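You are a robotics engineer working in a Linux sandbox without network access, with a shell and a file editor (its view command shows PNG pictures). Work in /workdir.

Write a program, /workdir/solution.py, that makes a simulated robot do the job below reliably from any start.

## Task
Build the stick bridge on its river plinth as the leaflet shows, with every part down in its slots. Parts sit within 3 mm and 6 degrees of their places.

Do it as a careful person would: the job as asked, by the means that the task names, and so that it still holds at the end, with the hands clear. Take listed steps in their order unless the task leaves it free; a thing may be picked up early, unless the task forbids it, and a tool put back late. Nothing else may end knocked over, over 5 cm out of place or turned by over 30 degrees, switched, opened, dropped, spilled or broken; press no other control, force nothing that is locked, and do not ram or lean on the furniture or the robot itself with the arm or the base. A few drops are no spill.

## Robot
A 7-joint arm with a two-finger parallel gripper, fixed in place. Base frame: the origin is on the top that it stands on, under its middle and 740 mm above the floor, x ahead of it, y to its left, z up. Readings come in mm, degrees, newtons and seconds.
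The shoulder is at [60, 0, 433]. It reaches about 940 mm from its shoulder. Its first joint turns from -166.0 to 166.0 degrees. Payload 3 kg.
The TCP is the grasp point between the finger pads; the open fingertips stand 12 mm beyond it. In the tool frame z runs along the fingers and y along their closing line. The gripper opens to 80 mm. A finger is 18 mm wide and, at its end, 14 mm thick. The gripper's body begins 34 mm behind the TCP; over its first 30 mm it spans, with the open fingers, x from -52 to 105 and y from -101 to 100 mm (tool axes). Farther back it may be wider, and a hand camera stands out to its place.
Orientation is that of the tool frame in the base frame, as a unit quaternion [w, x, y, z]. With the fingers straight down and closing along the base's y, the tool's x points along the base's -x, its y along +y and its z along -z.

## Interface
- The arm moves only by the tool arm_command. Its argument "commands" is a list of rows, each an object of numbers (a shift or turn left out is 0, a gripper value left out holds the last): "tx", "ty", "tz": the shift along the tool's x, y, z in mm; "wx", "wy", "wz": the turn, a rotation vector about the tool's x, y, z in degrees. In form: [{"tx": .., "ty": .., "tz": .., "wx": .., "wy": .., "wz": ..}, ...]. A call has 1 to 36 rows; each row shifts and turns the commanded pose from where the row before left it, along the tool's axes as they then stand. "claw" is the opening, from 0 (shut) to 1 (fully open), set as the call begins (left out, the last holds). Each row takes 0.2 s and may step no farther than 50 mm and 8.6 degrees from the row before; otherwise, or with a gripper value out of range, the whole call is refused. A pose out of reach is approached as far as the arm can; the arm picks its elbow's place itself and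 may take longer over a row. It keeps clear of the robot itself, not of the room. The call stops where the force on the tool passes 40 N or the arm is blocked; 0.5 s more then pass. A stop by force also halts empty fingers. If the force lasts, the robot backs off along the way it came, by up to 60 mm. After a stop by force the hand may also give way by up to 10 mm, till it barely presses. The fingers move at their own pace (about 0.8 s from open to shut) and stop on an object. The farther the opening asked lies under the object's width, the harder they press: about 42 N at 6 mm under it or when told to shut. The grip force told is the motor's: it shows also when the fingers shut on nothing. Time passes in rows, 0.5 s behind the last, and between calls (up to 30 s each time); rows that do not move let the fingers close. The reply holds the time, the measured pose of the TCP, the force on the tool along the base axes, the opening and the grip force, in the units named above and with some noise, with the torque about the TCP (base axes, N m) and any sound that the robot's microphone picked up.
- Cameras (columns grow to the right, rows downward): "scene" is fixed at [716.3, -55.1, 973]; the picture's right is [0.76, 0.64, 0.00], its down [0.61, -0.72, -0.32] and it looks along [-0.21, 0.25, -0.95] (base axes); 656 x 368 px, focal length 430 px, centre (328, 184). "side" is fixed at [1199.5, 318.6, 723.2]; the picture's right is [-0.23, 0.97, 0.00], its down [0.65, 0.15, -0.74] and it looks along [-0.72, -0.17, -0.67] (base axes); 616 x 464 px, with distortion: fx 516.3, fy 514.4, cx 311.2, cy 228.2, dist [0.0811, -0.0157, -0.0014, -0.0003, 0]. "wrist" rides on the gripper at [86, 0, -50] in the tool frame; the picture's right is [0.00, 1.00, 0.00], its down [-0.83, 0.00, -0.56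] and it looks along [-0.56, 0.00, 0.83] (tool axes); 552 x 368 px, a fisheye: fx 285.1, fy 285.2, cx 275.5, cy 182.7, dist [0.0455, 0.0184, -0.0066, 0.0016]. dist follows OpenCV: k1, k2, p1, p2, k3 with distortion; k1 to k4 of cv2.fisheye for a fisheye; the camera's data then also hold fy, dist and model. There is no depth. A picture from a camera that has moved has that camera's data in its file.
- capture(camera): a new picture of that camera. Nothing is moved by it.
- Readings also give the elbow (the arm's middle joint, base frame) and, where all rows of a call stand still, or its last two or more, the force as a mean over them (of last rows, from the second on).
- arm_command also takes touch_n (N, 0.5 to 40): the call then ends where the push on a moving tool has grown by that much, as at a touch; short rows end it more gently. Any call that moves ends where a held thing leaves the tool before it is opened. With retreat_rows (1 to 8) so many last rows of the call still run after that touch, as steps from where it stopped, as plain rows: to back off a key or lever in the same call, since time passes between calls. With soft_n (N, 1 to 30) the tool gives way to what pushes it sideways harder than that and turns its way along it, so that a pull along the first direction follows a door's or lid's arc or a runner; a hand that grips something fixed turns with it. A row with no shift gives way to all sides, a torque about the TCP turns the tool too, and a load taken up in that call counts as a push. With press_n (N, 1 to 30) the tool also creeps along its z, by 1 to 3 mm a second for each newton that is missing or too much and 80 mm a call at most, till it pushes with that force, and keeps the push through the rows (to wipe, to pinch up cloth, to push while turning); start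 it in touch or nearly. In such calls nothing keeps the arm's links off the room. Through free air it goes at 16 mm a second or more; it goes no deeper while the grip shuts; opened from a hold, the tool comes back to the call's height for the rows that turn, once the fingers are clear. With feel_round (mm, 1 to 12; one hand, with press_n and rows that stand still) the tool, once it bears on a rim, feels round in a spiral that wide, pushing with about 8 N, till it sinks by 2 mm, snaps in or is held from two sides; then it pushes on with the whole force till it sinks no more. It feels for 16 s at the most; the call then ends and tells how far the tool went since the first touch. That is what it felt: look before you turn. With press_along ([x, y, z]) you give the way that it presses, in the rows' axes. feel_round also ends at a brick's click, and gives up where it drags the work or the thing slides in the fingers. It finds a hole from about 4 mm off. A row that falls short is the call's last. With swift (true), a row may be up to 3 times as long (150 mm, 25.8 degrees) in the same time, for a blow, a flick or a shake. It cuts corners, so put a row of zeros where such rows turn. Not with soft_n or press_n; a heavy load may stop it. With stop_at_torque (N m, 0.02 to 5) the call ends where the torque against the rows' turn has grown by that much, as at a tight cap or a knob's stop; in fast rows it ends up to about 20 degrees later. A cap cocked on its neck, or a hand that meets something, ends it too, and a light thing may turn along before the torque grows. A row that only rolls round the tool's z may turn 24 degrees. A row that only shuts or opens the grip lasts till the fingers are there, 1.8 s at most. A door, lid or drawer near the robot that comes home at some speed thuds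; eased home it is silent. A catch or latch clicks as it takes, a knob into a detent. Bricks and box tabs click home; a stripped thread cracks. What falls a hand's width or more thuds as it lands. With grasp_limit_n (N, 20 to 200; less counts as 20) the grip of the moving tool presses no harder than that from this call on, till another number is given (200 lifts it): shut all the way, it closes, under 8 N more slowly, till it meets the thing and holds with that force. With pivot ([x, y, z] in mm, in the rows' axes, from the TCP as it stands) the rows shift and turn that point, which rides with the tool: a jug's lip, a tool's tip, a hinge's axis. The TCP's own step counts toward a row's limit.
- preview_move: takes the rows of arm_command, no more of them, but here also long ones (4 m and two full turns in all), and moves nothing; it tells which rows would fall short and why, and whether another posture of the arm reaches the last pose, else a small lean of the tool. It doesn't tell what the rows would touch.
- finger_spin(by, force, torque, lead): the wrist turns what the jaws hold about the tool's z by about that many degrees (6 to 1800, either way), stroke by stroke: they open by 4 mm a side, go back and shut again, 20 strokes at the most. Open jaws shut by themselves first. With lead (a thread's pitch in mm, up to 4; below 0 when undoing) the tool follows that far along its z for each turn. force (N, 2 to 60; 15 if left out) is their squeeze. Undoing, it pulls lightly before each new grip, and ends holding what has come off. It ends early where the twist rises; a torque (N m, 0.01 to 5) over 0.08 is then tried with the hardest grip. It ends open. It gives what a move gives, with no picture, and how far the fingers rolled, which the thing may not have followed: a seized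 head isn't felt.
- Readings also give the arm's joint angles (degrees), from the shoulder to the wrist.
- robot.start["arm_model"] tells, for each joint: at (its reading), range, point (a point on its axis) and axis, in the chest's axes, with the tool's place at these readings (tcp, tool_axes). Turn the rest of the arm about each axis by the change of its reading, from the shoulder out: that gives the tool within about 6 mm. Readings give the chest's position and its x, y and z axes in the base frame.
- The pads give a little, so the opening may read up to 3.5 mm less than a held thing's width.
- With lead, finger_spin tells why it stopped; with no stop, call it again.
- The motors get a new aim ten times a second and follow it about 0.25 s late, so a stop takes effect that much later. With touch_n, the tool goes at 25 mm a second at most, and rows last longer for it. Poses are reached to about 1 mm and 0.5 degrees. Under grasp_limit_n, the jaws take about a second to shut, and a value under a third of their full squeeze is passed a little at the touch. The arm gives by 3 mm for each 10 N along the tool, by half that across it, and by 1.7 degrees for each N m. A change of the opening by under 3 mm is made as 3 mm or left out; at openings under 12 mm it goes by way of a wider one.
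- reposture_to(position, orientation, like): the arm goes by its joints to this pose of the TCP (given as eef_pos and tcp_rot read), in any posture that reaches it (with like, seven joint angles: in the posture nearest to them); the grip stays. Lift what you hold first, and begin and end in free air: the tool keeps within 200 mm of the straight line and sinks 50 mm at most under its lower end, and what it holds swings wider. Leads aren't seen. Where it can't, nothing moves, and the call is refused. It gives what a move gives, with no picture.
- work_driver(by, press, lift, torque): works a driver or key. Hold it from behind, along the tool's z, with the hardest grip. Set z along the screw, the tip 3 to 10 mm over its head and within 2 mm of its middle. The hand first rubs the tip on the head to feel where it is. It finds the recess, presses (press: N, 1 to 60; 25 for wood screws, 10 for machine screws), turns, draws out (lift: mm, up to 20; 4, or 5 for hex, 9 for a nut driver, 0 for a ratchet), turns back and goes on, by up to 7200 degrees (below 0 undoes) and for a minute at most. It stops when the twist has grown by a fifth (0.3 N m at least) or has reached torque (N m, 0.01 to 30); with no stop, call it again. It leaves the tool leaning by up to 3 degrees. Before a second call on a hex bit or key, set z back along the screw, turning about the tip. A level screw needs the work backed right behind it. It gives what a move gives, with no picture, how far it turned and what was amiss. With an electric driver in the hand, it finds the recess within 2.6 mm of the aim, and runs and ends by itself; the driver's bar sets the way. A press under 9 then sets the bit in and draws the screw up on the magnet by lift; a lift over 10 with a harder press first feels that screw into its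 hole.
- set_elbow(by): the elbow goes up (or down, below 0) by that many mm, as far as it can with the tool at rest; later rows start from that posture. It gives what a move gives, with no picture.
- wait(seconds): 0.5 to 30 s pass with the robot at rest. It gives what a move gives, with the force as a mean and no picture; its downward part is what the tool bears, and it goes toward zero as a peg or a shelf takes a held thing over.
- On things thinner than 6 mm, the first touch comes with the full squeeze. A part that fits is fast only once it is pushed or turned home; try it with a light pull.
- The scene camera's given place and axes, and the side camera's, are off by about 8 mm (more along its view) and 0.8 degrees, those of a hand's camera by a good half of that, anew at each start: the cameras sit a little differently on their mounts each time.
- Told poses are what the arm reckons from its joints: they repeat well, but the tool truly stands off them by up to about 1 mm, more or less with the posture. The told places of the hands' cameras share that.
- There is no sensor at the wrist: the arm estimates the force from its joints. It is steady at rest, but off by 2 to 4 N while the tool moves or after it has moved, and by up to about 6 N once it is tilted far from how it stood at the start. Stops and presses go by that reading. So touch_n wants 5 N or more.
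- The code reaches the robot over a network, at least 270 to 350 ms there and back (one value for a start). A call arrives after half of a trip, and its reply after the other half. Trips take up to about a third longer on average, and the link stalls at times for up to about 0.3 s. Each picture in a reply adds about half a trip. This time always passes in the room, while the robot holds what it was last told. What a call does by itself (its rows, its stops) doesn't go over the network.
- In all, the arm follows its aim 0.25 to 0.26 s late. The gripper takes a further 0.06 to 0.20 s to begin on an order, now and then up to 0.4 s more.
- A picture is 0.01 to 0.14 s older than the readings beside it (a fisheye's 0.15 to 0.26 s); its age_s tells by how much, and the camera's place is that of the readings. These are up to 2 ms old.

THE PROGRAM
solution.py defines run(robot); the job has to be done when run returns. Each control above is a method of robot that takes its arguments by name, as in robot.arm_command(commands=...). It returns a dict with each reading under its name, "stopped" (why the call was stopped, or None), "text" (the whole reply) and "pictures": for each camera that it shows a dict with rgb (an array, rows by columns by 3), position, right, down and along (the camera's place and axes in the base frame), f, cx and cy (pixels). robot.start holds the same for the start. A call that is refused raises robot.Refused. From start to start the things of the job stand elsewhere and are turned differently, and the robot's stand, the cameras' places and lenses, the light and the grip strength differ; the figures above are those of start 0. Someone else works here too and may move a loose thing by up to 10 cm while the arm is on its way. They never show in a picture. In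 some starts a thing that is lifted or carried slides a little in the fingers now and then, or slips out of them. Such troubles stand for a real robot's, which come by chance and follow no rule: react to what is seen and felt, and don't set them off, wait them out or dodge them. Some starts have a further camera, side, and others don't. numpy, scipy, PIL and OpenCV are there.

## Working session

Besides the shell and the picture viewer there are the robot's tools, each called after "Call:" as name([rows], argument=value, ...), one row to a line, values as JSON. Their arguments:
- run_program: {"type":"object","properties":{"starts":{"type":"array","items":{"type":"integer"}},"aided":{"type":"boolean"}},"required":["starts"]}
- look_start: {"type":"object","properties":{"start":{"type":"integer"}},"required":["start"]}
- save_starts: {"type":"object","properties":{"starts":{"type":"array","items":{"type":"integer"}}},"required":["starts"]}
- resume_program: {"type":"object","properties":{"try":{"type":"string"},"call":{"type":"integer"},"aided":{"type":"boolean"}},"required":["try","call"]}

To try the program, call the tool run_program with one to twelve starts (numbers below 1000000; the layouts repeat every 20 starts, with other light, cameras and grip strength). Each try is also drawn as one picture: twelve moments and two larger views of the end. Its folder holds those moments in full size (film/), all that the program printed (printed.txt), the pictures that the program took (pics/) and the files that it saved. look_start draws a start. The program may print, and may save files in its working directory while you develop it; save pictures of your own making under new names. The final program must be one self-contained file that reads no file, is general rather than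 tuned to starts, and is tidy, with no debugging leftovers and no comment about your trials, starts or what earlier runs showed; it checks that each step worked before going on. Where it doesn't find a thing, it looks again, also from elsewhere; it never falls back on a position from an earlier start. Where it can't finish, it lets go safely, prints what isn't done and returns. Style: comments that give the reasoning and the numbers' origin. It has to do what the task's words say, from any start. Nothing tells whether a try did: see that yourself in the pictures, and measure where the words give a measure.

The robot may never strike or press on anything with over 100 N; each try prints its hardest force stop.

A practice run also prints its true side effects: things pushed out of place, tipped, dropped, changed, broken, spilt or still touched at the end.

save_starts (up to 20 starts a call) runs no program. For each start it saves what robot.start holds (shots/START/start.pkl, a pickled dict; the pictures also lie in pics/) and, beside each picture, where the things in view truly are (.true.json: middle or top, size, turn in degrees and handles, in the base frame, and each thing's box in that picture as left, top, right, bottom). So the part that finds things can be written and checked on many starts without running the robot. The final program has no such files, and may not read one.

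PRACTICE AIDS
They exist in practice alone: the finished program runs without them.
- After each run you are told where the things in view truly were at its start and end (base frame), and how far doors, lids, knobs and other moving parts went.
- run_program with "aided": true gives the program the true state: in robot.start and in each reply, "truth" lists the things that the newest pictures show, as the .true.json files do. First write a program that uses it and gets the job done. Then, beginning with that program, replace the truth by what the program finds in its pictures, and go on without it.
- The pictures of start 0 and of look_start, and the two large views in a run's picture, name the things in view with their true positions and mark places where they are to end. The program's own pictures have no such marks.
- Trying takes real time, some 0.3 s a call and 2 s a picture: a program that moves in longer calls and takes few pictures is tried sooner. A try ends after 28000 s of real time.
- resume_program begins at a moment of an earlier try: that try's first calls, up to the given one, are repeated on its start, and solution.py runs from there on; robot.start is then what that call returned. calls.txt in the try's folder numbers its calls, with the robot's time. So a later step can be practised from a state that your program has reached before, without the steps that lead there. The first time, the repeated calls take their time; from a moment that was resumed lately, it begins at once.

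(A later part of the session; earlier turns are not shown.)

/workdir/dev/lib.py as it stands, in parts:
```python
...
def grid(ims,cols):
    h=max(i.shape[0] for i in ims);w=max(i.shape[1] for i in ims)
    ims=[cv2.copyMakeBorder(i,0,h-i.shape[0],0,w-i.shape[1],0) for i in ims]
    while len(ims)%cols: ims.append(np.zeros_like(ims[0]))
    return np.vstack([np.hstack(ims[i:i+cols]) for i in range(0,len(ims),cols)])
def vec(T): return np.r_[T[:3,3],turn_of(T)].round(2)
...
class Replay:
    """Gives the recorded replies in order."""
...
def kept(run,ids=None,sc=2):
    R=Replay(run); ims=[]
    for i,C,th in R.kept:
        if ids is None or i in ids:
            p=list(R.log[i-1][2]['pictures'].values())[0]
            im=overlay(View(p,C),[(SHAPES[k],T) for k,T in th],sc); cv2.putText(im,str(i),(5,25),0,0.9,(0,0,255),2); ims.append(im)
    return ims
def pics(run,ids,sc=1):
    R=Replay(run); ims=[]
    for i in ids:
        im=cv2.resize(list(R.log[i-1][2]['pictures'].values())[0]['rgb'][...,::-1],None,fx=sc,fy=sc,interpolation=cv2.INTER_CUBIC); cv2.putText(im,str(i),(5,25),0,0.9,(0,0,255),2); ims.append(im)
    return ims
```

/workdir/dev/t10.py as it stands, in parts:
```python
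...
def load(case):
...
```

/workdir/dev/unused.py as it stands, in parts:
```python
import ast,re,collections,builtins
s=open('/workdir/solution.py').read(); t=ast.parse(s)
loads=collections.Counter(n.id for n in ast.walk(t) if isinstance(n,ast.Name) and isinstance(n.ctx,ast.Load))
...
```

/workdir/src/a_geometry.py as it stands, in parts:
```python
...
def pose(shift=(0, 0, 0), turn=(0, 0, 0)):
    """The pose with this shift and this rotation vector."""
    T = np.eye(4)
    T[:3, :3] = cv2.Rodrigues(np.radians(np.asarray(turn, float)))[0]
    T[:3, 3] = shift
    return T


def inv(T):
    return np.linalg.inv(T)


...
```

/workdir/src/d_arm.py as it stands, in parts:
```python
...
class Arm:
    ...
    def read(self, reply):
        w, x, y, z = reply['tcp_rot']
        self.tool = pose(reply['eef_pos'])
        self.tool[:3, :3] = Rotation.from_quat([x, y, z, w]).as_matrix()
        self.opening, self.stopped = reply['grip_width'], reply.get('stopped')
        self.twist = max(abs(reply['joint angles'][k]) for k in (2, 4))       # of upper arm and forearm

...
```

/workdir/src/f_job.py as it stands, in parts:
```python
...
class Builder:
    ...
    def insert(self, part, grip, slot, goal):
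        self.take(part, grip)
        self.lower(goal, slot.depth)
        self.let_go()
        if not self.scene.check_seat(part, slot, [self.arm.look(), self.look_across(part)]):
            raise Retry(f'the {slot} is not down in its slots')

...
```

View /tmp/a.png

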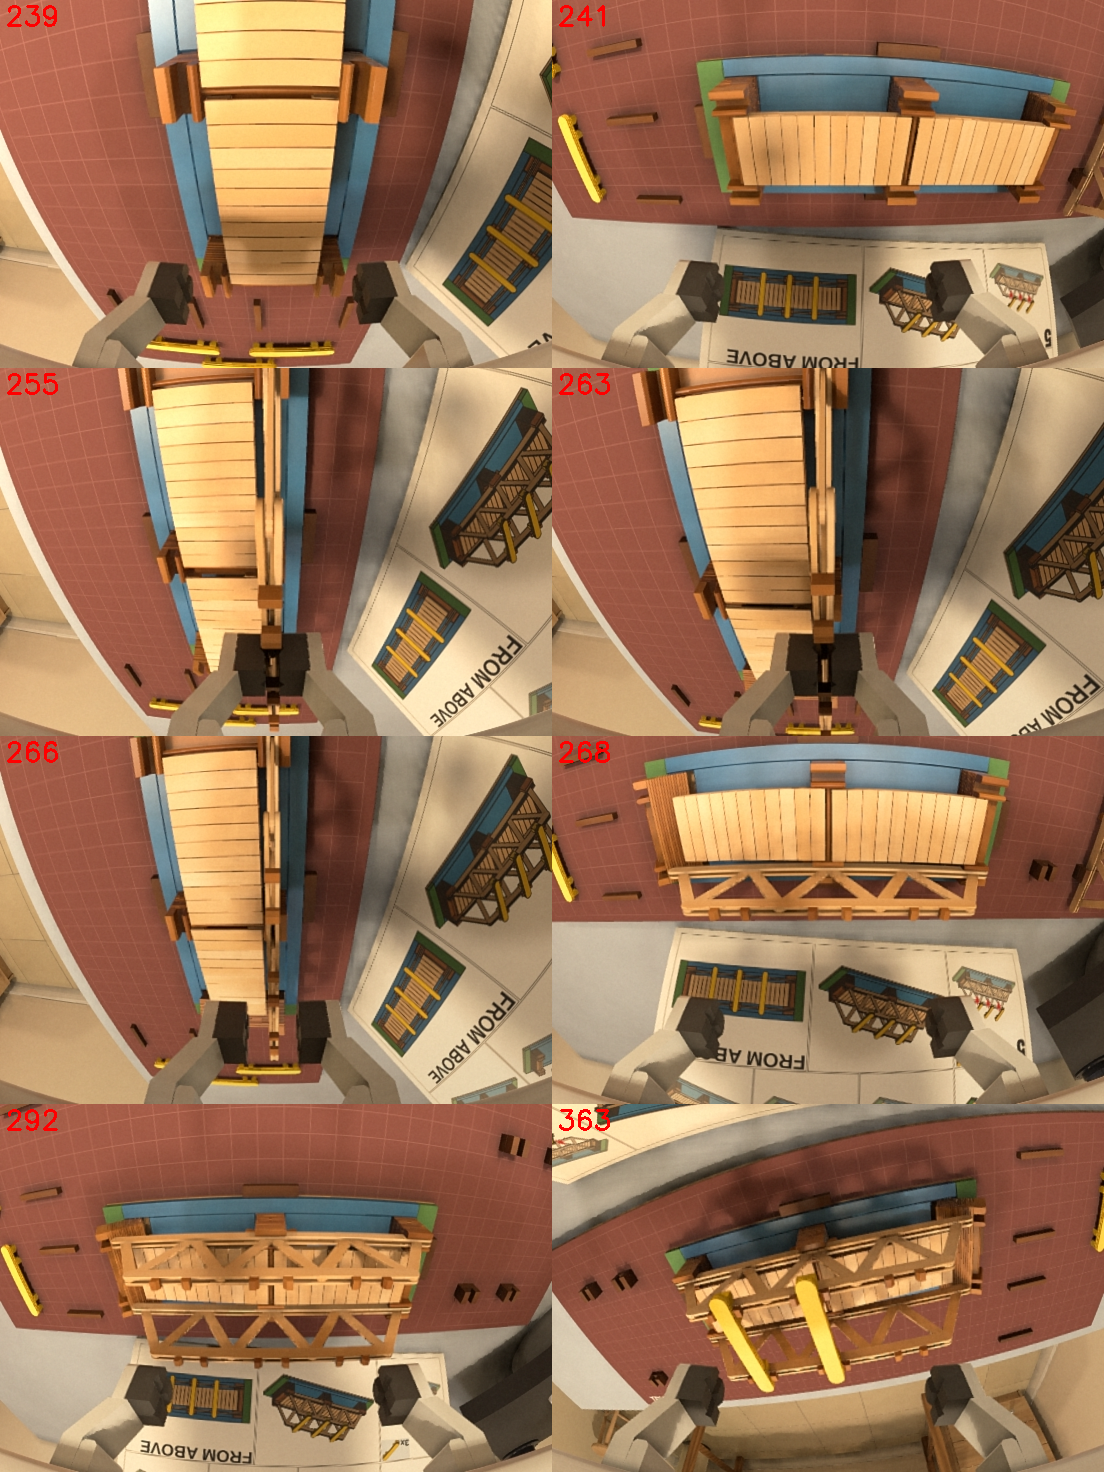

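```bash
cd /workdir/dev && cat > /tmp/y.py <<'EOF'
import sys; sys.path.insert(0,'/workdir/dev')
from lib import *
def tool(r):
    w,x,y,z=r['tcp_rot']; T=pose(r['eef_pos']); T[:3,:3]=Rotation.from_quat([x,y,z,w]).as_matrix(); return T
def total(rows):
    T=np.eye(4)
    for r in rows: T=T@pose([r.get(k,0) for k in('tx','ty','tz')],[r.get(k,0) for k in('wx','wy','wz')])
    return T
data=[]
for d in sorted(glob.glob('/workdir/runs/03[056]*')):
    R=Replay(d.split('/')[-1]); last=tool(R.start); lj=R.start['joint angles']
    for i,(n,k,r) in enumerate(R.log):
        if 'tcp_rot' not in r: continue
        T=tool(r)
        if n=='arm_command' and not r.get('stopped'):
            data.append((d[-3:],i+1,len(k['commands']),vec(total(k['commands'])),vec(inv(last)@T),np.array(r['joint angles'])-lj,r['grip_width']))
        last=T; lj=r['joint angles']
pickle.dump(data,open('/tmp/y.pkl','wb'))
S=[x for x in data if x[2]==1 and np.abs(x[3][:3]).max()<2.5 and np.abs(x[3]).max()>0.01 and np.abs(x[3][3:]).max()<1.5]
c=np.array([x[3] for x in S]); m=np.array([x[4] for x in S]); print(len(S))
for ax,name in enumerate(['tx','ty','tz','wx','wy','wz']):
    out=[]
    for lo,hi in itertools.pairwise([0,.1,.2,.3,.4,.5,.7,1,1.5]):
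        s=(np.abs(c[:,ax])>=lo)&(np.abs(c[:,ax])<hi)
        if s.sum()>2: g=(m[s,ax]*np.sign(c[s,ax])); out.append(f'{lo}-{hi}: {g.mean():.2f}±{g.std():.2f}({s.sum()})')
    print(name,' | '.join(out))
L=[x for x in data if x[2]>2]
e=np.array([vec(inv(pose(x[3][:3],x[3][3:]))@pose(x[4][:3],x[4][3:])) for x in L]); e=e[np.abs(e).max(1)<4]
print('long moves: error std',e.std(0).round(2),'p95',np.percentile(np.abs(e),95,axis=0))
EOF
python3 /tmp/y.py; cd ..; for r in 311 312; do grep -E "truss|pushed|seat|registered" runs/036_start$r/debug.txt | grep -v "candidate\|parts" | awk -F'[][]' '$2>=150 && $2<=212' | cut -c1-110; echo; done
```

```text
606
tx 0-0.1: 0.05±0.28(76) | 0.1-0.2: 0.19±0.34(81) | 0.2-0.3: 0.27±0.41(79) | 0.3-0.4: 0.45±0.42(79) | 0.4-0.5: 0.62±0.44(68) | 0.5-0.7: 0.79±0.43(108) | 0.7-1: 1.14±0.32(69) | 1-1.5: 1.39±0.44(28)
ty 0-0.1: -0.00±0.31(81) | 0.1-0.2: 0.17±0.33(94) | 0.2-0.3: 0.29±0.37(66) | 0.3-0.4: 0.39±0.46(70) | 0.4-0.5: 0.56±0.46(76) | 0.5-0.7: 0.81±0.45(119) | 0.7-1: 1.18±0.35(62) | 1-1.5: 1.44±0.55(28)
tz 0-0.1: 0.01±0.30(78) | 0.1-0.2: 0.11±0.31(81) | 0.2-0.3: 0.30±0.41(76) | 0.3-0.4: 0.42±0.48(67) | 0.4-0.5: 0.49±0.50(58) | 0.5-0.7: 0.89±0.47(100) | 0.7-1: 1.08±0.44(74) | 1-1.5: 1.00±0.67(36)
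wx 0-0.1: 0.05±0.15(205) | 0.1-0.2: 0.16±0.21(185) | 0.2-0.3: 0.33±0.21(128) | 0.3-0.4: 0.50±0.18(60) | 0.4-0.5: 0.56±0.12(21) | 0.5-0.7: 0.70±0.15(7)
wy 0-0.1: 0.05±0.16(207) | 0.1-0.2: 0.17±0.21(159) | 0.2-0.3: 0.31±0.23(140) | 0.3-0.4: 0.48±0.14(59) | 0.4-0.5: 0.60±0.13(30) | 0.5-0.7: 0.60±0.18(8)
wz 0-0.1: 0.04±0.14(159) | 0.1-0.2: 0.18±0.23(197) | 0.2-0.3: 0.33±0.23(147) | 0.3-0.4: 0.53±0.12(66) | 0.4-0.5: 0.58±0.09(32) | 0.5-0.7: 0.65±0.25(5)
long moves: error std [0.59 0.56 0.84 0.18 0.19 0.21] p95 [1.19   1.1185 1.9    0.36   0.39   0.41  ]
[151]   registered [ 0.47  0.03 -0.01  0.02  0.01 -0.19] 0.76
[153]   pushed to [ 0.33 -0.47 -0.57  0.03  0.02  0.22]
[154]   registered [ 0.48 -0.2   0.11  0.03  0.   -0.14] 0.75
[154]   seat [ 0.13 -0.2   0.22] [0.77 0.09 0.69]
[159]   registered [ 0.29 -0.37 -0.19 -0.04 -0.01 -0.16] 0.76
[159]   registered [ 0.87  0.11 -0.3  -0.    0.03 -0.18] 0.75
[162] TAKE truss at (351, 205, 27) [  28.5   -0.    60.5 -180.     0.     0. ] [0. 0. 0.]
[171]   registered [-0.28  0.07  0.23 -0.    0.01 -0.19] 0.75
[171]   in hand truss [-0.66  0.34  0.25 -0.57 -0.27 -0.26] 0.71
[175]   pushed to [-0.08 -0.31 -9.08  0.06 -0.21  0.42]
[176]   registered [-0.29 -0.77  0.33  0.06 -0.02 -0.17] 0.71
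[176]   in hand truss [ 0.27  0.03 -0.33  0.03 -0.24  0.01] 0.71
[176]   seat [-0.25  0.55  8.18] [ 1.09  1.43 11.1 ]
[176] AGAIN truss at (279, 422, 63) 8.18 11.10
[178]   registered [-0.2  -0.04 -0.39  0.03  0.   -0.2 ] 0.68
[178]   in hand truss [-0.2   0.    0.22  0.07  0.01  0.01] 0.70
[181]   pushed to [-0.97 -0.26 -8.61  0.08  0.16 -0.15]
[182]   registered [ 0.19  0.15 -0.61  0.08 -0.01 -0.08] 0.70
[182]   in hand truss [ 0.39 -0.05 -0.18 -0.27 -0.13 -0.05] 0.72
[182]   seat [-0.58  0.29  8.67] [-0.05  0.46  9.23]
[182] AGAIN truss at (279, 421, 62) 8.67 9.23
[184]   registered [ 0.22 -1.25  0.37  0.02 -0.01 -0.15] 0.75
[184]   in hand truss [-0.28  0.03  0.18  0.14 -0.22  0.03] 0.73
[190]   pushed to [  0.9    0.1  -10.05  -0.05  -0.04  -0.36]
[191]   registered [-0.21 -0.66 -0.    0.04  0.01 -0.11] 0.64
[191]   in hand truss [-0.36  0.06  0.16  0.26 -0.73 -0.02] 0.70
[191]   seat [ 0.53 -1.14  8.84] [ 2.41 -0.02 12.55]
[191] AGAIN truss at (281, 421, 64) 8.84 12.55
[193]   registered [-0.21 -0.68  0.13  0.03 -0.01 -0.07] 0.79
[193]   in hand truss [ 0.46  0.   -0.27  0.05  0.4  -0.02] 0.71
[198]   pushed to [-0.03 -0.24 -0.1   0.17 -0.12 -0.17]
[199]   registered [-0.47 -0.89 -0.13  0.06 -0.02 -0.02] 0.74
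[199]   in hand truss [-0.12 -0.13 -0.01  0.27 -0.25  0.19] 0.69
[199]   seat [-0.73  0.33 -0.28] [-0.01  0.81  1.39]
[204]   registered [-0.56 -1.03 -0.12  0.05 -0.   -0.06] 0.78
[204]   registered [-0.89 -0.29  0.23 -0.01  0.02  0.07] 0.77
[204]   placed truss at (0, 33, 34) of the plinth [ 0.61  0.13  0.26  0.16 -0.07 -0.04] 0.43 0.68
[207] TAKE truss at (351, 140, 27) [  28.5   -0.    60.5 -180.     0.     0. ] [0. 0. 0.]

[155]   registered [-0.19  0.14 -1.16 -0.07  0.04  0.04] 0.76
[155]   in hand truss [ 0.57 -1.99  0.01  0.24 -0.42  1.97] 0.58
[157]   registered [-0.13  0.13 -1.35 -0.11  0.04 -0.04] 0.72
[157] SLIDE truss [-2.14 -0.02  1.18 -0.03 -0.62 -0.02] 0.50
[162]   pushed to [ -0.31  -0.44 -10.33  -0.23   0.09   0.29]
[163]   registered [-0.06 -0.36 -0.93 -0.06  0.01  0.11] 0.72
[163]   in hand truss [-0.59  0.13  0.31  0.12 -0.75 -0.2 ] 0.61
[163]   seat [-0.19  1.54  8.48] [ 0.52  2.38 11.35]
[163] AGAIN truss at (280, 423, 63) 8.48 11.35
[165]   registered [-0.37 -0.61 -1.2  -0.1   0.04  0.04] 0.70
[165] SLIDE truss [-1.25  0.08  0.8   0.21 -0.74 -0.04] 0.49
[171]   pushed to [  1.6   -0.05 -11.7    0.15  -0.01  -0.03]
[172]   registered [-0.22 -0.01 -0.73 -0.1   0.07  0.02] 0.71
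[172] SLIDE truss [ 1.03 -0.1  -0.71 -0.26 -3.32  0.18] 0.57
[172]   seat [-0.31 -3.03  6.44] [ 0.42  1.5  21.7 ]
[172] AGAIN truss at (280, 422, 67) 6.44 21.70
[174]   registered [-0.19 -0.53 -0.93 -0.06  0.04  0.06] 0.73
[174] SLIDE truss [-0.2   0.04  0.15  0.08 -0.05 -0.05] 0.48
[176]   registered [-0.27 -0.56 -0.93 -0.06  0.02  0.05] 0.73
[176]   in hand truss [ 0.97 -0.03 -0.64  0.06  0.84  0.09] 0.55
[182]   pushed to [ 1.36 -0.47 -9.39 -0.03 -0.06  0.11]
[183]   registered [-0.37 -0.61 -0.59 -0.08  0.01  0.02] 0.73
[183] SLIDE truss [ 2.29 -0.1  -1.91 -0.05  0.06  0.11] 0.54
[183]   seat [ 1.79 -2.51 11.11] [ 2.56 -2.39 11.48]
[183] AGAIN truss at (282, 418, 64) 11.11 11.48
[185]   registered [-0.39 -0.44 -0.71 -0.1   0.01 -0.01] 0.70
[185] SLIDE truss [-2.35  0.14  1.32  0.03 -0.95 -0.23] 0.54
[189]   pushed to [ 0.67 -0.19 -8.49 -0.01  0.22  0.1 ]
[190]   registered [-0.06 -0.05 -1.06 -0.05  0.01  0.15] 0.78
[190]   in hand truss [ 1.87 -0.16 -1.12 -0.2  -1.54  0.18] 0.56
[190]   seat [-1.98 -2.08  7.81] [-0.3  -0.23 14.07]
[190] AGAIN truss at (279, 420, 64) 7.81 14.07
[192]   registered [ 0.04 -0.37 -1.61 -0.04  0.03  0.13] 0.75
[192] SLIDE truss [ 0.43  0.1  -0.31  0.24  0.26 -0.11] 0.49
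[196]   pushed to [  0.39  -0.23 -11.8    0.03   0.29  -0.18]
[197]   registered [ 0.22 -0.31 -1.5  -0.03  0.01  0.15] 0.75
[197]   in hand truss [ 0.18 -0.11 -0.12 -0.19  0.35  0.17] 0.55
[197]   seat [ 0.1  -1.6  10.43] [ 0.23 -0.97 12.63]
[197] AGAIN truss at (280, 419, 64) 10.43 12.63
[199]   registered [ 0.05 -0.61 -1.32 -0.04  0.03  0.17] 0.75
[199] SLIDE truss [-0.09  0.04  0.05  0.02 -0.15 -0.05] 0.47
[201]   registered [ 0.12 -0.5  -1.65 -0.05  0.03  0.12] 0.73
[201] SLIDE truss [-0.08  0.03  0.05 -0.01 -0.13 -0.05] 0.50
[207]   pushed to [  1.33   0.28 -10.93   0.1   -0.05  -0.03]
[208]   registered [ 0.01  0.29 -1.02 -0.06  0.01  0.11] 0.74
[208]   in hand truss [ 0.34 -0.08 -0.26  0.    0.79  0.15] 0.55
[208]   seat [-0.11  0.27  8.93] [ 0.17  1.11 11.81]
[208] AGAIN truss at (280, 421, 63) 8.93 11.81
[209] retry the truss doesn't go in
```

```bash
cd /workdir/dev && cat > /tmp/y2.py <<'EOF'
exec(open('/tmp/y.py').read().split('data=[]')[0])
rows=[]
for d in sorted(glob.glob('/workdir/runs/03[056]*')+glob.glob('/workdir/runs/029*')):
    R=Replay(d.split('/')[-1]); last=tool(R.start)
    for i,(n,k,r) in enumerate(R.log):
        if 'tcp_rot' not in r: continue
        T=tool(r)
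        if n=='arm_command' and k.get('touch_n') and len(k['commands'])>=8 and r['grip_width']<52 and np.linalg.norm(total(k['commands'][:1])[:3,3])<1.3 and last[2,2]<-0.995:
            G=last@total(k['commands']); e0=vec(inv(G)@last); e1=vec(inv(G)@T)
            rows.append(np.r_[e0,e1,bool(r.get('stopped')),r['grip_width']])
        last=T
a=np.array(rows); a=a[(a[:,12]==0)]
print(len(a))
for ax,name in enumerate(['tx','ty','tz','wx','wy','wz']):
    print(name,'start std',a[:,ax].std().round(2),'end std',a[:,6+ax].std().round(2),'end mean',a[:,6+ax].mean().round(2),'corr',np.corrcoef(a[:,ax],a[:,6+ax])[0,1].round(2), 'end std if start small',a[np.abs(a[:,ax])<(0.1 if ax>2 else 0.15),6+ax].std().round(2))
EOF
python3 /tmp/y2.py; python3 - <<'EOF'
from lib import *
ims=kept('036_start312',[155,157],3)+kept('036_start311',[171],3)
cv2.imwrite('/tmp/a.png',np.hstack([i[:950,600:1050] for i in ims]))
EOF
```

```text
122
tx start std 0.35 end std 0.39 end mean -0.08 corr -0.08 end std if start small 0.36
ty start std 0.36 end std 0.37 end mean -0.02 corr -0.09 end std if start small 0.38
tz start std 1.48 end std 0.36 end mean -1.56 corr 0.47 end std if start small nan
wx start std 0.18 end std 0.17 end mean 0.02 corr -0.26 end std if start small 0.15
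wy start std 0.18 end std 0.18 end mean -0.02 corr 0.04 end std if start small 0.18
wz start std 0.19 end std 0.17 end mean 0.0 corr -0.18 end std if start small 0.11
numpy/_core/_methods.py:222: RuntimeWarning: Degrees of freedom <= 0 for slice
  ret = _var(a, axis=axis, dtype=dtype, out=out, ddof=ddof,
numpy/_core/_methods.py:180: RuntimeWarning: invalid value encountered in divide
  arrmean = um.true_divide(arrmean, div, out=arrmean,
numpy/_core/_methods.py:214: RuntimeWarning: invalid value encountered in scalar divide
  ret = ret.dtype.type(ret / rcount)
```

View /tmp/a.png

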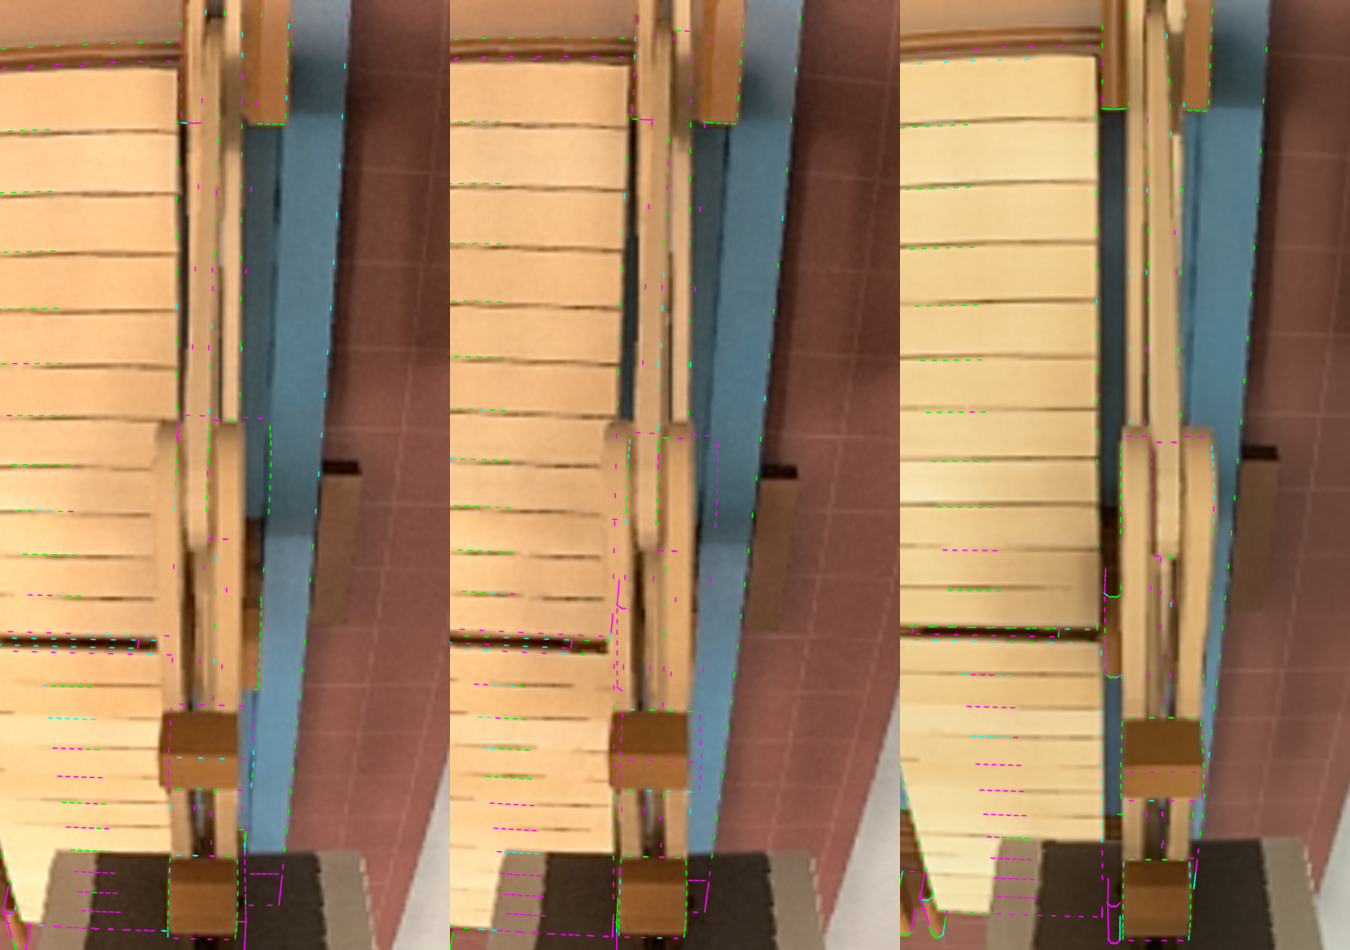

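```bash
cd /workdir/dev && python3 - <<'EOF'
from lib import *
ims=kept('036_start304',[255,263,266],4)
ims=[i[::1] for i in ims]
cv2.imwrite('/tmp/a.png',np.vstack([np.hstack([i[700:1400,640:1300] for i in ims[:2]]),np.hstack([i[0:700,640:1300] for i in ims[:2]])]))
R=Replay('036_start311')
for i in list(range(171,176))+list(range(178,182))+list(range(184,191))+list(range(193,199)):
    n,k,r=R.log[i]
    if n!='capture': print(i+1,len(k.get('commands',[])),r.get('eef_pos'),r.get('ft_force'),r.get('torque'),r.get('grip_width'),(r.get('stopped') or '')[:20])
EOF
```

```text
172 4 [279.1, 391.9, 125.9] [0.9, 1.3, 1.3] [-0.01, 0.01, -0.05] 5.2 
173 1 [279.4, 391.5, 126.2] [-1.2, 1.6, 1.9] [0.11, 0.08, 0.09] 5.2 
174 12 [279.6, 390.9, 123.1] [1.1, 1.9, 1.3] [-0.02, 0.03, 0.16] 5.2 stopped in row 7: th
175 10 [279.4, 391.4, 122.9] [1.3, 1.7, 1.1] [0.01, -0.08, 0.04] 5.2 stopped in row 4: th
179 4 [279.6, 391.4, 124.9] [0.5, 2.3, 1.3] [-0.22, 0.09, 0.1] 5.2 
180 12 [279.4, 391.6, 122.4] [0.9, 2.1, 0.2] [-0.24, -0.13, -0.01] 5.2 stopped in row 7: th
181 10 [279.5, 392.3, 121.7] [0.8, 3.0, -0.1] [-0.5, 0.03, 0.01] 5.2 stopped in row 4: th
185 4 [280.9, 390.9, 126.6] [-1.0, 2.7, 2.9] [-0.06, -0.01, 0.02] 5.2 
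186 1 [281.1, 390.5, 126.8] [0.0, 3.3, 3.6] [0.0, -0.2, 0.14] 5.2 
187 1 [280.9, 390.7, 126.4] [-1.0, 4.2, 5.0] [0.15, -0.18, 0.16] 5.2 
188 1 [280.8, 388.7, 124.8] [0.3, 3.8, 3.7] [0.12, -0.04, 0.06] 5.2 
189 11 [280.8, 389.5, 124.2] [1.8, 2.7, 2.7] [0.01, -0.2, 0.1] 5.2 stopped in row 4: th
190 10 [280.8, 389.4, 123.9] [0.5, 3.6, 3.2] [-0.08, 0.0, 0.19] 5.2 stopped in row 5: th
194 4 [277.5, 390.4, 124.9] [1.1, 1.8, 0.7] [-0.24, -0.09, 0.04] 5.2 
195 1 [278.1, 391.3, 124.9] [1.0, 0.9, 0.1] [0.0, -0.07, -0.02] 5.2 
196 1 [278.5, 390.9, 125.8] [1.0, 0.4, -0.5] [-0.05, 0.06, 0.03] 5.2 
197 1 [278.5, 391.0, 125.7] [1.2, 0.3, -0.7] [-0.12, 0.16, -0.04] 5.2 
198 12 [278.3, 390.9, 113.6] [1.4, 1.9, 1.4] [-0.3, -0.12, 0.11] 5.2 
```

View /tmp/a.png

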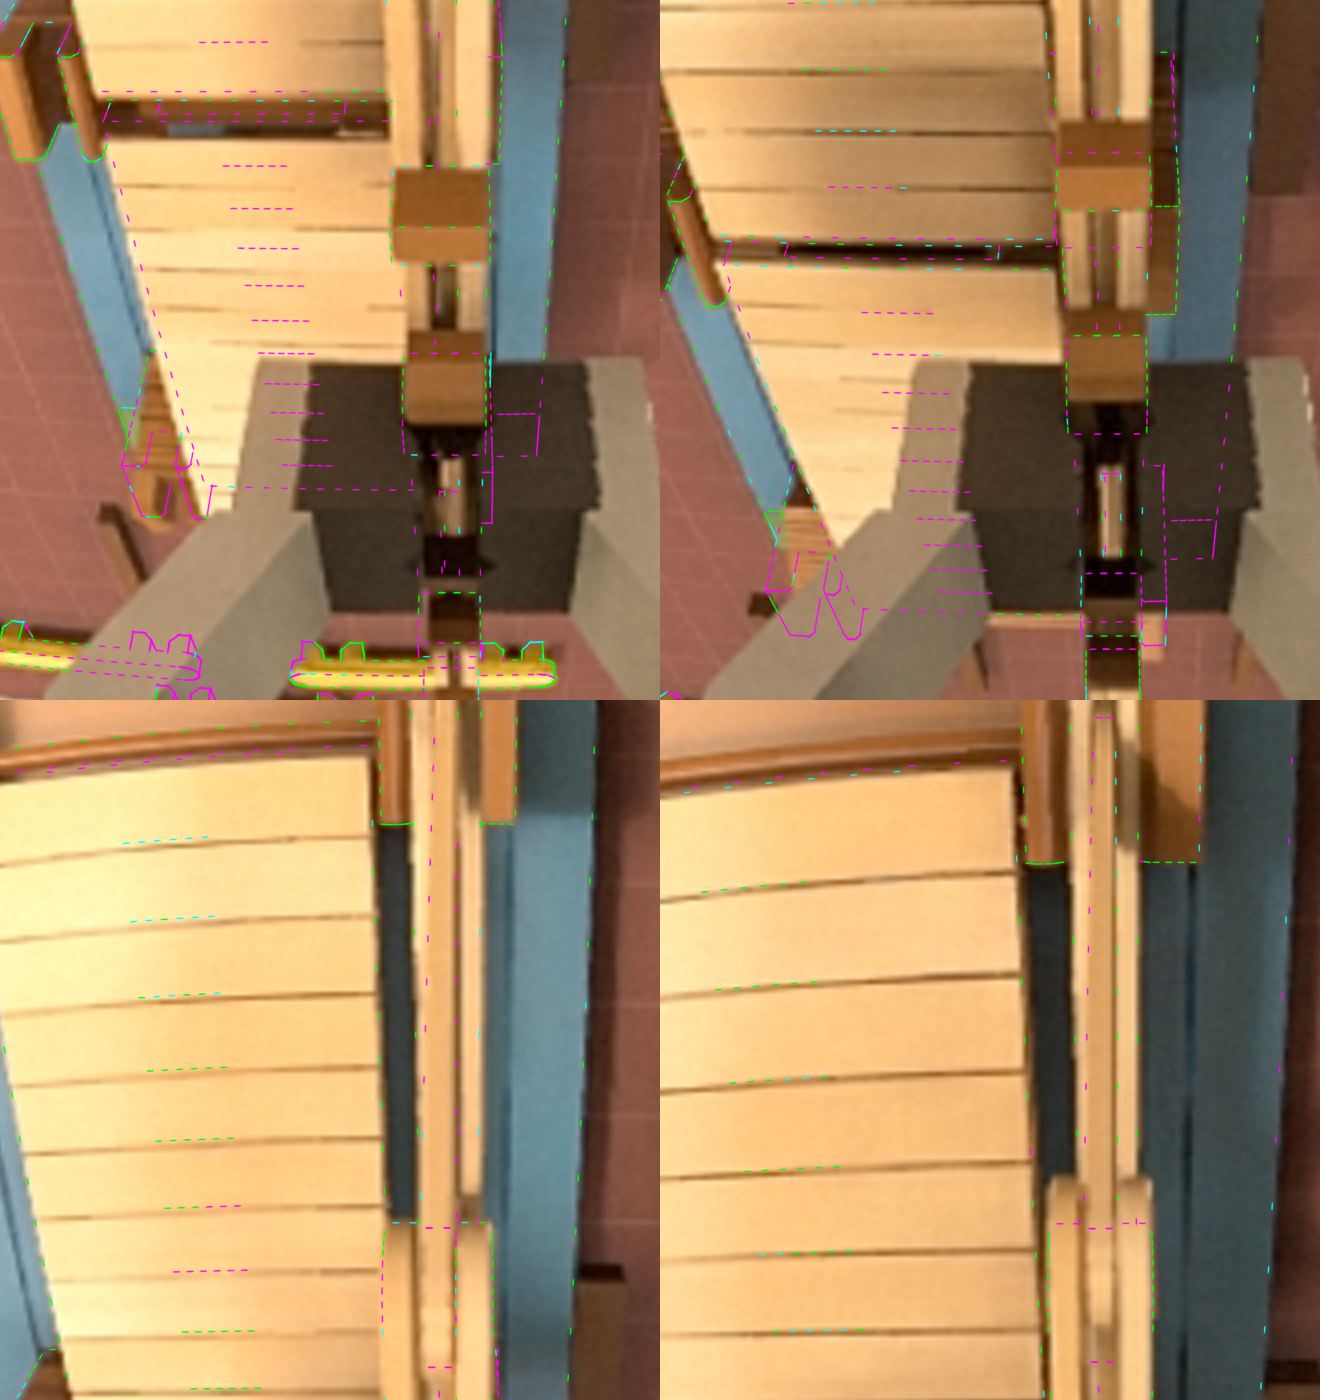

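```bash
cd /workdir/dev && python3 - <<'EOF'
from lib import *
R=Replay('036_start304')
for i in range(229,256):
    n,k,r=R.log[i]
    print(i+1,n,len(k.get('commands',[])),r.get('t'),r.get('eef_pos'),r.get('ft_force'),r.get('grip_width'),r.get('joint angles'),'sound' in r.get('text',''))
ims=kept('036_start304',[241],3)+pics('036_start304',[247],2)
cv2.imwrite('/tmp/a.png',grid([ims[0][100:750,300:1600],ims[1]],1))
EOF
grep -h "sound\|heard\|thud" ../runs/036_start304/calls.txt | head
```

```text
230 capture 0 None None None None None False
231 arm_command 2 464.5 [523.1, 294.2, 76.7] [1.1, 1.3, -1.8] 49.5 [41.0, 40.0, -6.9, 122.2, 13.3, 18.9, -21.9] False
232 arm_command 1 465.6 [523.0, 294.6, 78.1] [1.1, 1.3, -2.2] 49.5 [40.9, 39.8, -6.8, 122.3, 13.1, 18.9, -22.3] False
233 arm_command 1 466.7 [522.5, 294.5, 76.5] [0.3, 1.3, -2.2] 49.5 [41.0, 40.0, -6.9, 122.2, 13.3, 18.8, -21.9] False
234 arm_command 1 467.8 [522.6, 294.5, 76.6] [0.3, 1.2, -2.3] 49.5 [41.0, 40.0, -6.8, 122.2, 13.3, 18.8, -21.9] False
235 arm_command 11 470.8 [523.2, 295.3, 65.5] [-0.5, 1.3, 2.4] 49.5 [40.6, 41.7, -6.4, 121.2, 13.4, 18.1, -22.0] False
236 capture 0 None None None None None False
237 arm_command 1 472.9 [523.3, 295.5, 63.2] [0.0, 1.4, -1.3] 62.4 [40.5, 42.0, -6.3, 121.1, 13.4, 17.9, -22.0] False
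238 arm_command 3 474.3 [522.7, 295.3, 108.0] [-0.3, -0.8, -1.8] 62.4 [41.7, 35.2, -7.8, 124.1, 12.0, 21.6, -20.9] False
239 capture 0 None None None None None False
240 arm_command 11 478.1 [522.5, 294.4, 167.2] [0.0, 1.5, -2.4] 80.1 [22.2, 26.7, 9.5, 126.6, -9.0, 27.6, -96.9] False
241 capture 0 None None None None None False
242 arm_command 5 481.0 [521.5, 294.7, 341.4] [-0.2, 2.1, -0.8] 80.1 [18.5, 6.5, 14.2, 124.6, -1.9, 49.4, -101.6] False
243 reposture_to 0 483.4 [573.9, 309.3, 340.0] [0.2, 0.5, -1.5] 80.1 [28.1, 14.5, 3.0, 113.5, -0.6, 52.1, -44.5] False
244 preview_move 10 None None None None None False
245 arm_command 30 491.1 [380.3, 52.1, 132.3] [0.2, 0.4, -0.7] 18.4 [10.7, 12.9, -2.3, 166.8, -4.8, 0.0, -121.9] False
246 arm_command 1 492.1 [378.5, 54.1, 132.1] [0.4, 0.2, -0.8] 18.4 [10.5, 12.8, -1.8, 166.7, -4.6, 0.7, -121.7] False
247 capture 0 None None None None None False
248 arm_command 5 494.9 [377.6, 53.9, 104.3] [-0.8, -0.1, -0.9] 18.4 [8.8, 20.0, -0.5, 164.7, -4.8, -4.1, -121.9] False
249 arm_command 4 496.6 [378.0, 52.9, 86.6] [-0.4, 1.1, -0.9] 18.4 [9.7, 24.7, -1.5, 163.3, -4.9, -7.9, -121.8] False
250 arm_command 1 497.7 [377.3, 54.0, 88.0] [-0.3, 1.5, -1.2] 18.4 [9.9, 24.4, -1.5, 163.5, -4.8, -7.8, -121.7] False
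251 arm_command 1 499.1 [377.4, 54.0, 88.0] [-0.2, 1.4, -1.3] 5.3 [10.0, 24.4, -1.5, 163.5, -4.8, -7.8, -121.7] False
252 arm_command 2 500.5 [377.7, 53.4, 162.5] [0.4, 1.4, -1.3] 4.9 [3.4, 4.7, 5.2, 168.7, -3.2, 6.8, -123.3] False
253 arm_command 13 504.1 [438.9, 258.5, 188.2] [-0.7, 0.9, -1.2] 4.9 [30.0, 13.2, 3.9, 145.3, -2.6, 21.4, -9.5] False
254 arm_command 6 506.1 [438.8, 258.4, 153.5] [-0.5, 0.4, 1.3] 4.9 [30.4, 19.1, 3.3, 144.5, -3.4, 16.0, -8.1] False
255 capture 0 None None None None None False
256 arm_command 4 508.7 [437.1, 255.5, 127.3] [-0.7, 0.4, -2.1] 4.9 [32.6, 23.4, 1.1, 143.9, -2.4, 12.2, -8.6] False
```

View /tmp/a.png

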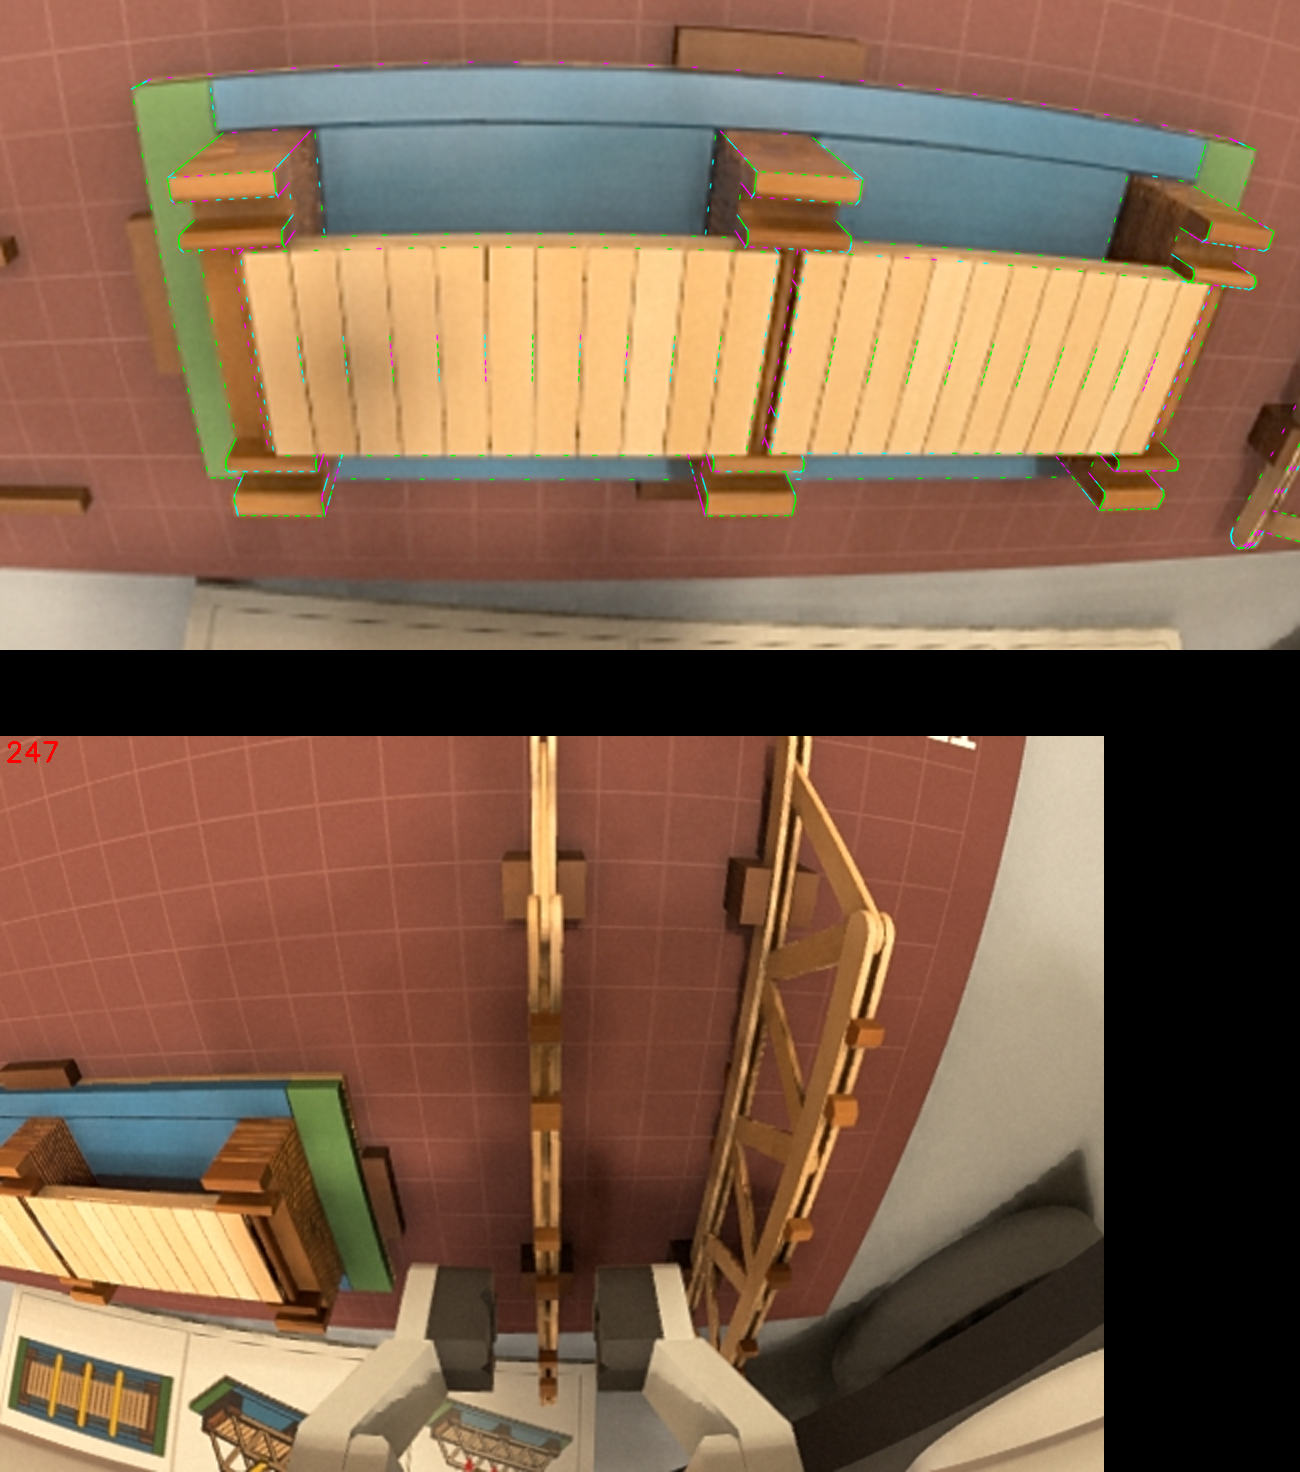

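```bash
cd /workdir && cat > solution.py <<'EOF'
import pickle
def run(robot):
    def show(tag):
        out = []
        for cam in ('scene', 'wrist'):
            r = robot.capture(camera=cam)
            out += [t for t in r.get('truth', [])]
        seen = []
        for t in out:
            if ('pier' in t.get('name', '') or 'deck' in t.get('name', '')):
                s = {k: v for k, v in t.items() if k not in ('box', 'size', 'handles')}
                if s not in seen: seen.append(s)
        print(tag, r.get('t'), seen)
    show('start')
    rows = pickle.load(open('/workdir/rows304.pkl', 'rb')) if False else ROWS
    for i, k in enumerate(rows):
        robot.arm_command(**k)
        show(i)
EOF
python3 - <<'EOF'
import pickle
s,L,K=pickle.load(open('/workdir/runs/036_start304/log.pkl','rb'))
rows=[L[i][1] for i in (251,252,253)]
open('/workdir/solution.py','a').write('ROWS='+repr(rows)+'\n')
EOF
sed -n 245,258p runs/036_start304/calls.txt | cut -c1-120
```

```text
245 491.1 s arm_command
246 492.1 s arm_command
247 492.5 s capture
248 494.9 s arm_command
249 496.6 s arm_command
250 497.7 s arm_command
251 499.1 s arm_command
252 500.5 s arm_command
253 504.1 s arm_command
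254 506.1 s arm_command
255 506.6 s capture
256 508.7 s arm_command
257 509.8 s arm_command
258 510.8 s arm_command
```

Call:
resume_program(try="036_start304", call=251, aided=true)

```text
start 304: the program ran to its end; ended at 510 s after 11 calls; force stops 0; side effects: tb truss0 is still touched; picture: runs/037_start304/film.png
truly, at the start (base frame, mm): bridge pier middle [489.0, 77.0, 39.0], turned 135.0 degrees; bridge pier middle [573.0, 162.0, 39.0], turned 135.0 degrees; bridge pier middle [658.0, 247.0, 39.0], turned 135.0 degrees; road deck middle [718.0, 325.0, 31.0], turned 135.0 degrees; road deck middle [617.0, 427.0, 31.0], turned 135.0 degrees; side truss middle [358.0, 74.0, 57.0], turned 135.0 degrees; side truss middle [312.0, 28.0, 57.0], turned 135.0 degrees; cross tie middle [766.0, 383.0, 26.0], turned 45.0 degrees; cross tie middle [674.0, 475.0, 26.0], turned 45.0 degrees; cross tie middle [755.0, 464.0, 26.0], turned 45.0 degrees; stick bridge leaflet middle [295.0, 403.0, 133.0], turned 40.0 degrees
truly, at the end (base frame, mm): bridge pier middle [401.0, 173.0, 43.0], turned -135.0 degrees; bridge pier middle [563.0, 335.0, 43.0], turned 45.0 degrees; bridge pier middle [483.0, 254.0, 43.0], turned -135.0 degrees; road deck middle [523.0, 295.0, 57.0], turned 45.0 degrees; road deck middle [442.0, 214.0, 57.0], turned 45.0 degrees; side truss middle [454.0, 273.0, 111.0], turned 45.0 degrees; side truss middle [312.0, 28.0, 57.0], turned 135.0 degrees; cross tie middle [766.0, 383.0, 26.0], turned 45.0 degrees; cross tie middle [674.0, 475.0, 26.0], turned 45.0 degrees; cross tie middle [755.0, 464.0, 26.0], turned 45.0 degrees; river plinth middle [482.0, 254.0, 25.0], turned 45.0 degrees; red craft board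 middle [513.0, 222.0, 18.0], turned 45.0 degrees; stick bridge leaflet middle [295.0, 403.0, 133.0], turned 40.0 degrees
start None [{'name': 'bridge pier', 'centre': [401.0, 173.0, 43.0], 'yaw': -135.0, 'tilt': 0, 'foot_top_z': [23.0, 63.0]}, {'name': 'bridge pier', 'centre': [563.0, 335.0, 43.0], 'yaw': 45.0, 'tilt': 0, 'foot_top_z': [23.0, 63.0]}, {'name': 'bridge pier', 'centre': [482.0, 254.0, 43.0], 'yaw': -135.0, 'tilt': 0, 'foot_top_z': [23.0, 63.0]}, {'name': 'road deck', 'centre': [523.0, 295.0, 57.0], 'yaw': 45.0, 'tilt': 0, 'foot_top_z': [53.0, 61.0]}, {'name': 'road deck', 'centre': [442.0, 214.0, 57.0], 'yaw': 45.0, 'tilt': 0, 'foot_top_z': [53.0, 61.0]}]
0 None [{'name': 'bridge pier', 'centre': [401.0, 173.0, 43.0], 'yaw': -135.0, 'tilt': 0, 'foot_top_z': [23.0, 63.0]}, {'name': 'bridge pier', 'centre': [563.0, 335.0, 43.0], 'yaw': 45.0, 'tilt': 0, 'foot_top_z': [23.0, 63.0]}, {'name': 'bridge pier', 'centre': [482.0, 254.0, 43.0], 'yaw': -135.0, 'tilt': 0, 'foot_top_z': [23.0, 63.0]}, {'name': 'road deck', 'centre': [523.0, 295.0, 57.0], 'yaw': 45.0, 'tilt': 0, 'foot_top_z': [53.0, 61.0]}, {'name': 'road deck', 'centre': [442.0, 214.0, 57.0], 'yaw': 45.0, 'tilt': 0, 'foot_top_z': [53.0, 61.0]}]
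1 None [{'name': 'bridge pier', 'centre': [401.0, 173.0, 43.0], 'yaw': -135.0, 'tilt': 0, 'foot_top_z': [23.0, 63.0]}, {'name': 'bridge pier', 'centre': [563.0, 335.0, 43.0], 'yaw': 45.0, 'tilt': 0, 'foot_top_z': [23.0, 63.0]}, {'name': 'bridge pier', 'centre': [482.0, 254.0, 43.0], 'yaw': -135.0, 'tilt': 0, 'foot_top_z': [23.0, 63.0]}, {'name': 'road deck', 'centre': [523.0, 295.0, 57.0], 'yaw': 45.0, 'tilt': 0, 'foot_top_z': [53.0, 61.0]}, {'name': 'road deck', 'centre': [442.0, 214.0, 57.0], 'yaw': 45.0, 'tilt': 0, 'foot_top_z': [53.0, 61.0]}]
2 None [{'name': 'bridge pier', 'centre': [401.0, 173.0, 43.0], 'yaw': -135.0, 'tilt': 0, 'foot_top_z': [23.0, 63.0]}, {'name': 'bridge pier', 'centre': [563.0, 335.0, 43.0], 'yaw': 45.0, 'tilt': 0, 'foot_top_z': [23.0, 63.0]}, {'name': 'bridge pier', 'centre': [483.0, 254.0, 43.0], 'yaw': -135.0, 'tilt': 0, 'foot_top_z': [23.0, 63.0]}, {'name': 'road deck', 'centre': [523.0, 295.0, 57.0], 'yaw': 45.0, 'tilt': 0, 'foot_top_z': [53.0, 61.0]}, {'name': 'road deck', 'centre': [442.0, 214.0, 57.0], 'yaw': 45.0, 'tilt': 0, 'foot_top_z': [53.0, 61.0]}]
```

```bash
cd /workdir && cat > solution.py <<'EOF'
def run(robot):
    for i in range(3):
        seen = {}
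        for cam in ('scene', 'wrist'):
            for t in robot.capture(camera=cam).get('truth', []):
                if t['name'] in ('bridge pier', 'road deck', 'side truss') and t['centre'][0] > 440:
                    seen[str(t['centre'])] = (t['name'][-4:], t['tilt'], t.get('foot_top_z'))
        print(seen)
EOF
```

```text
(no output)
```

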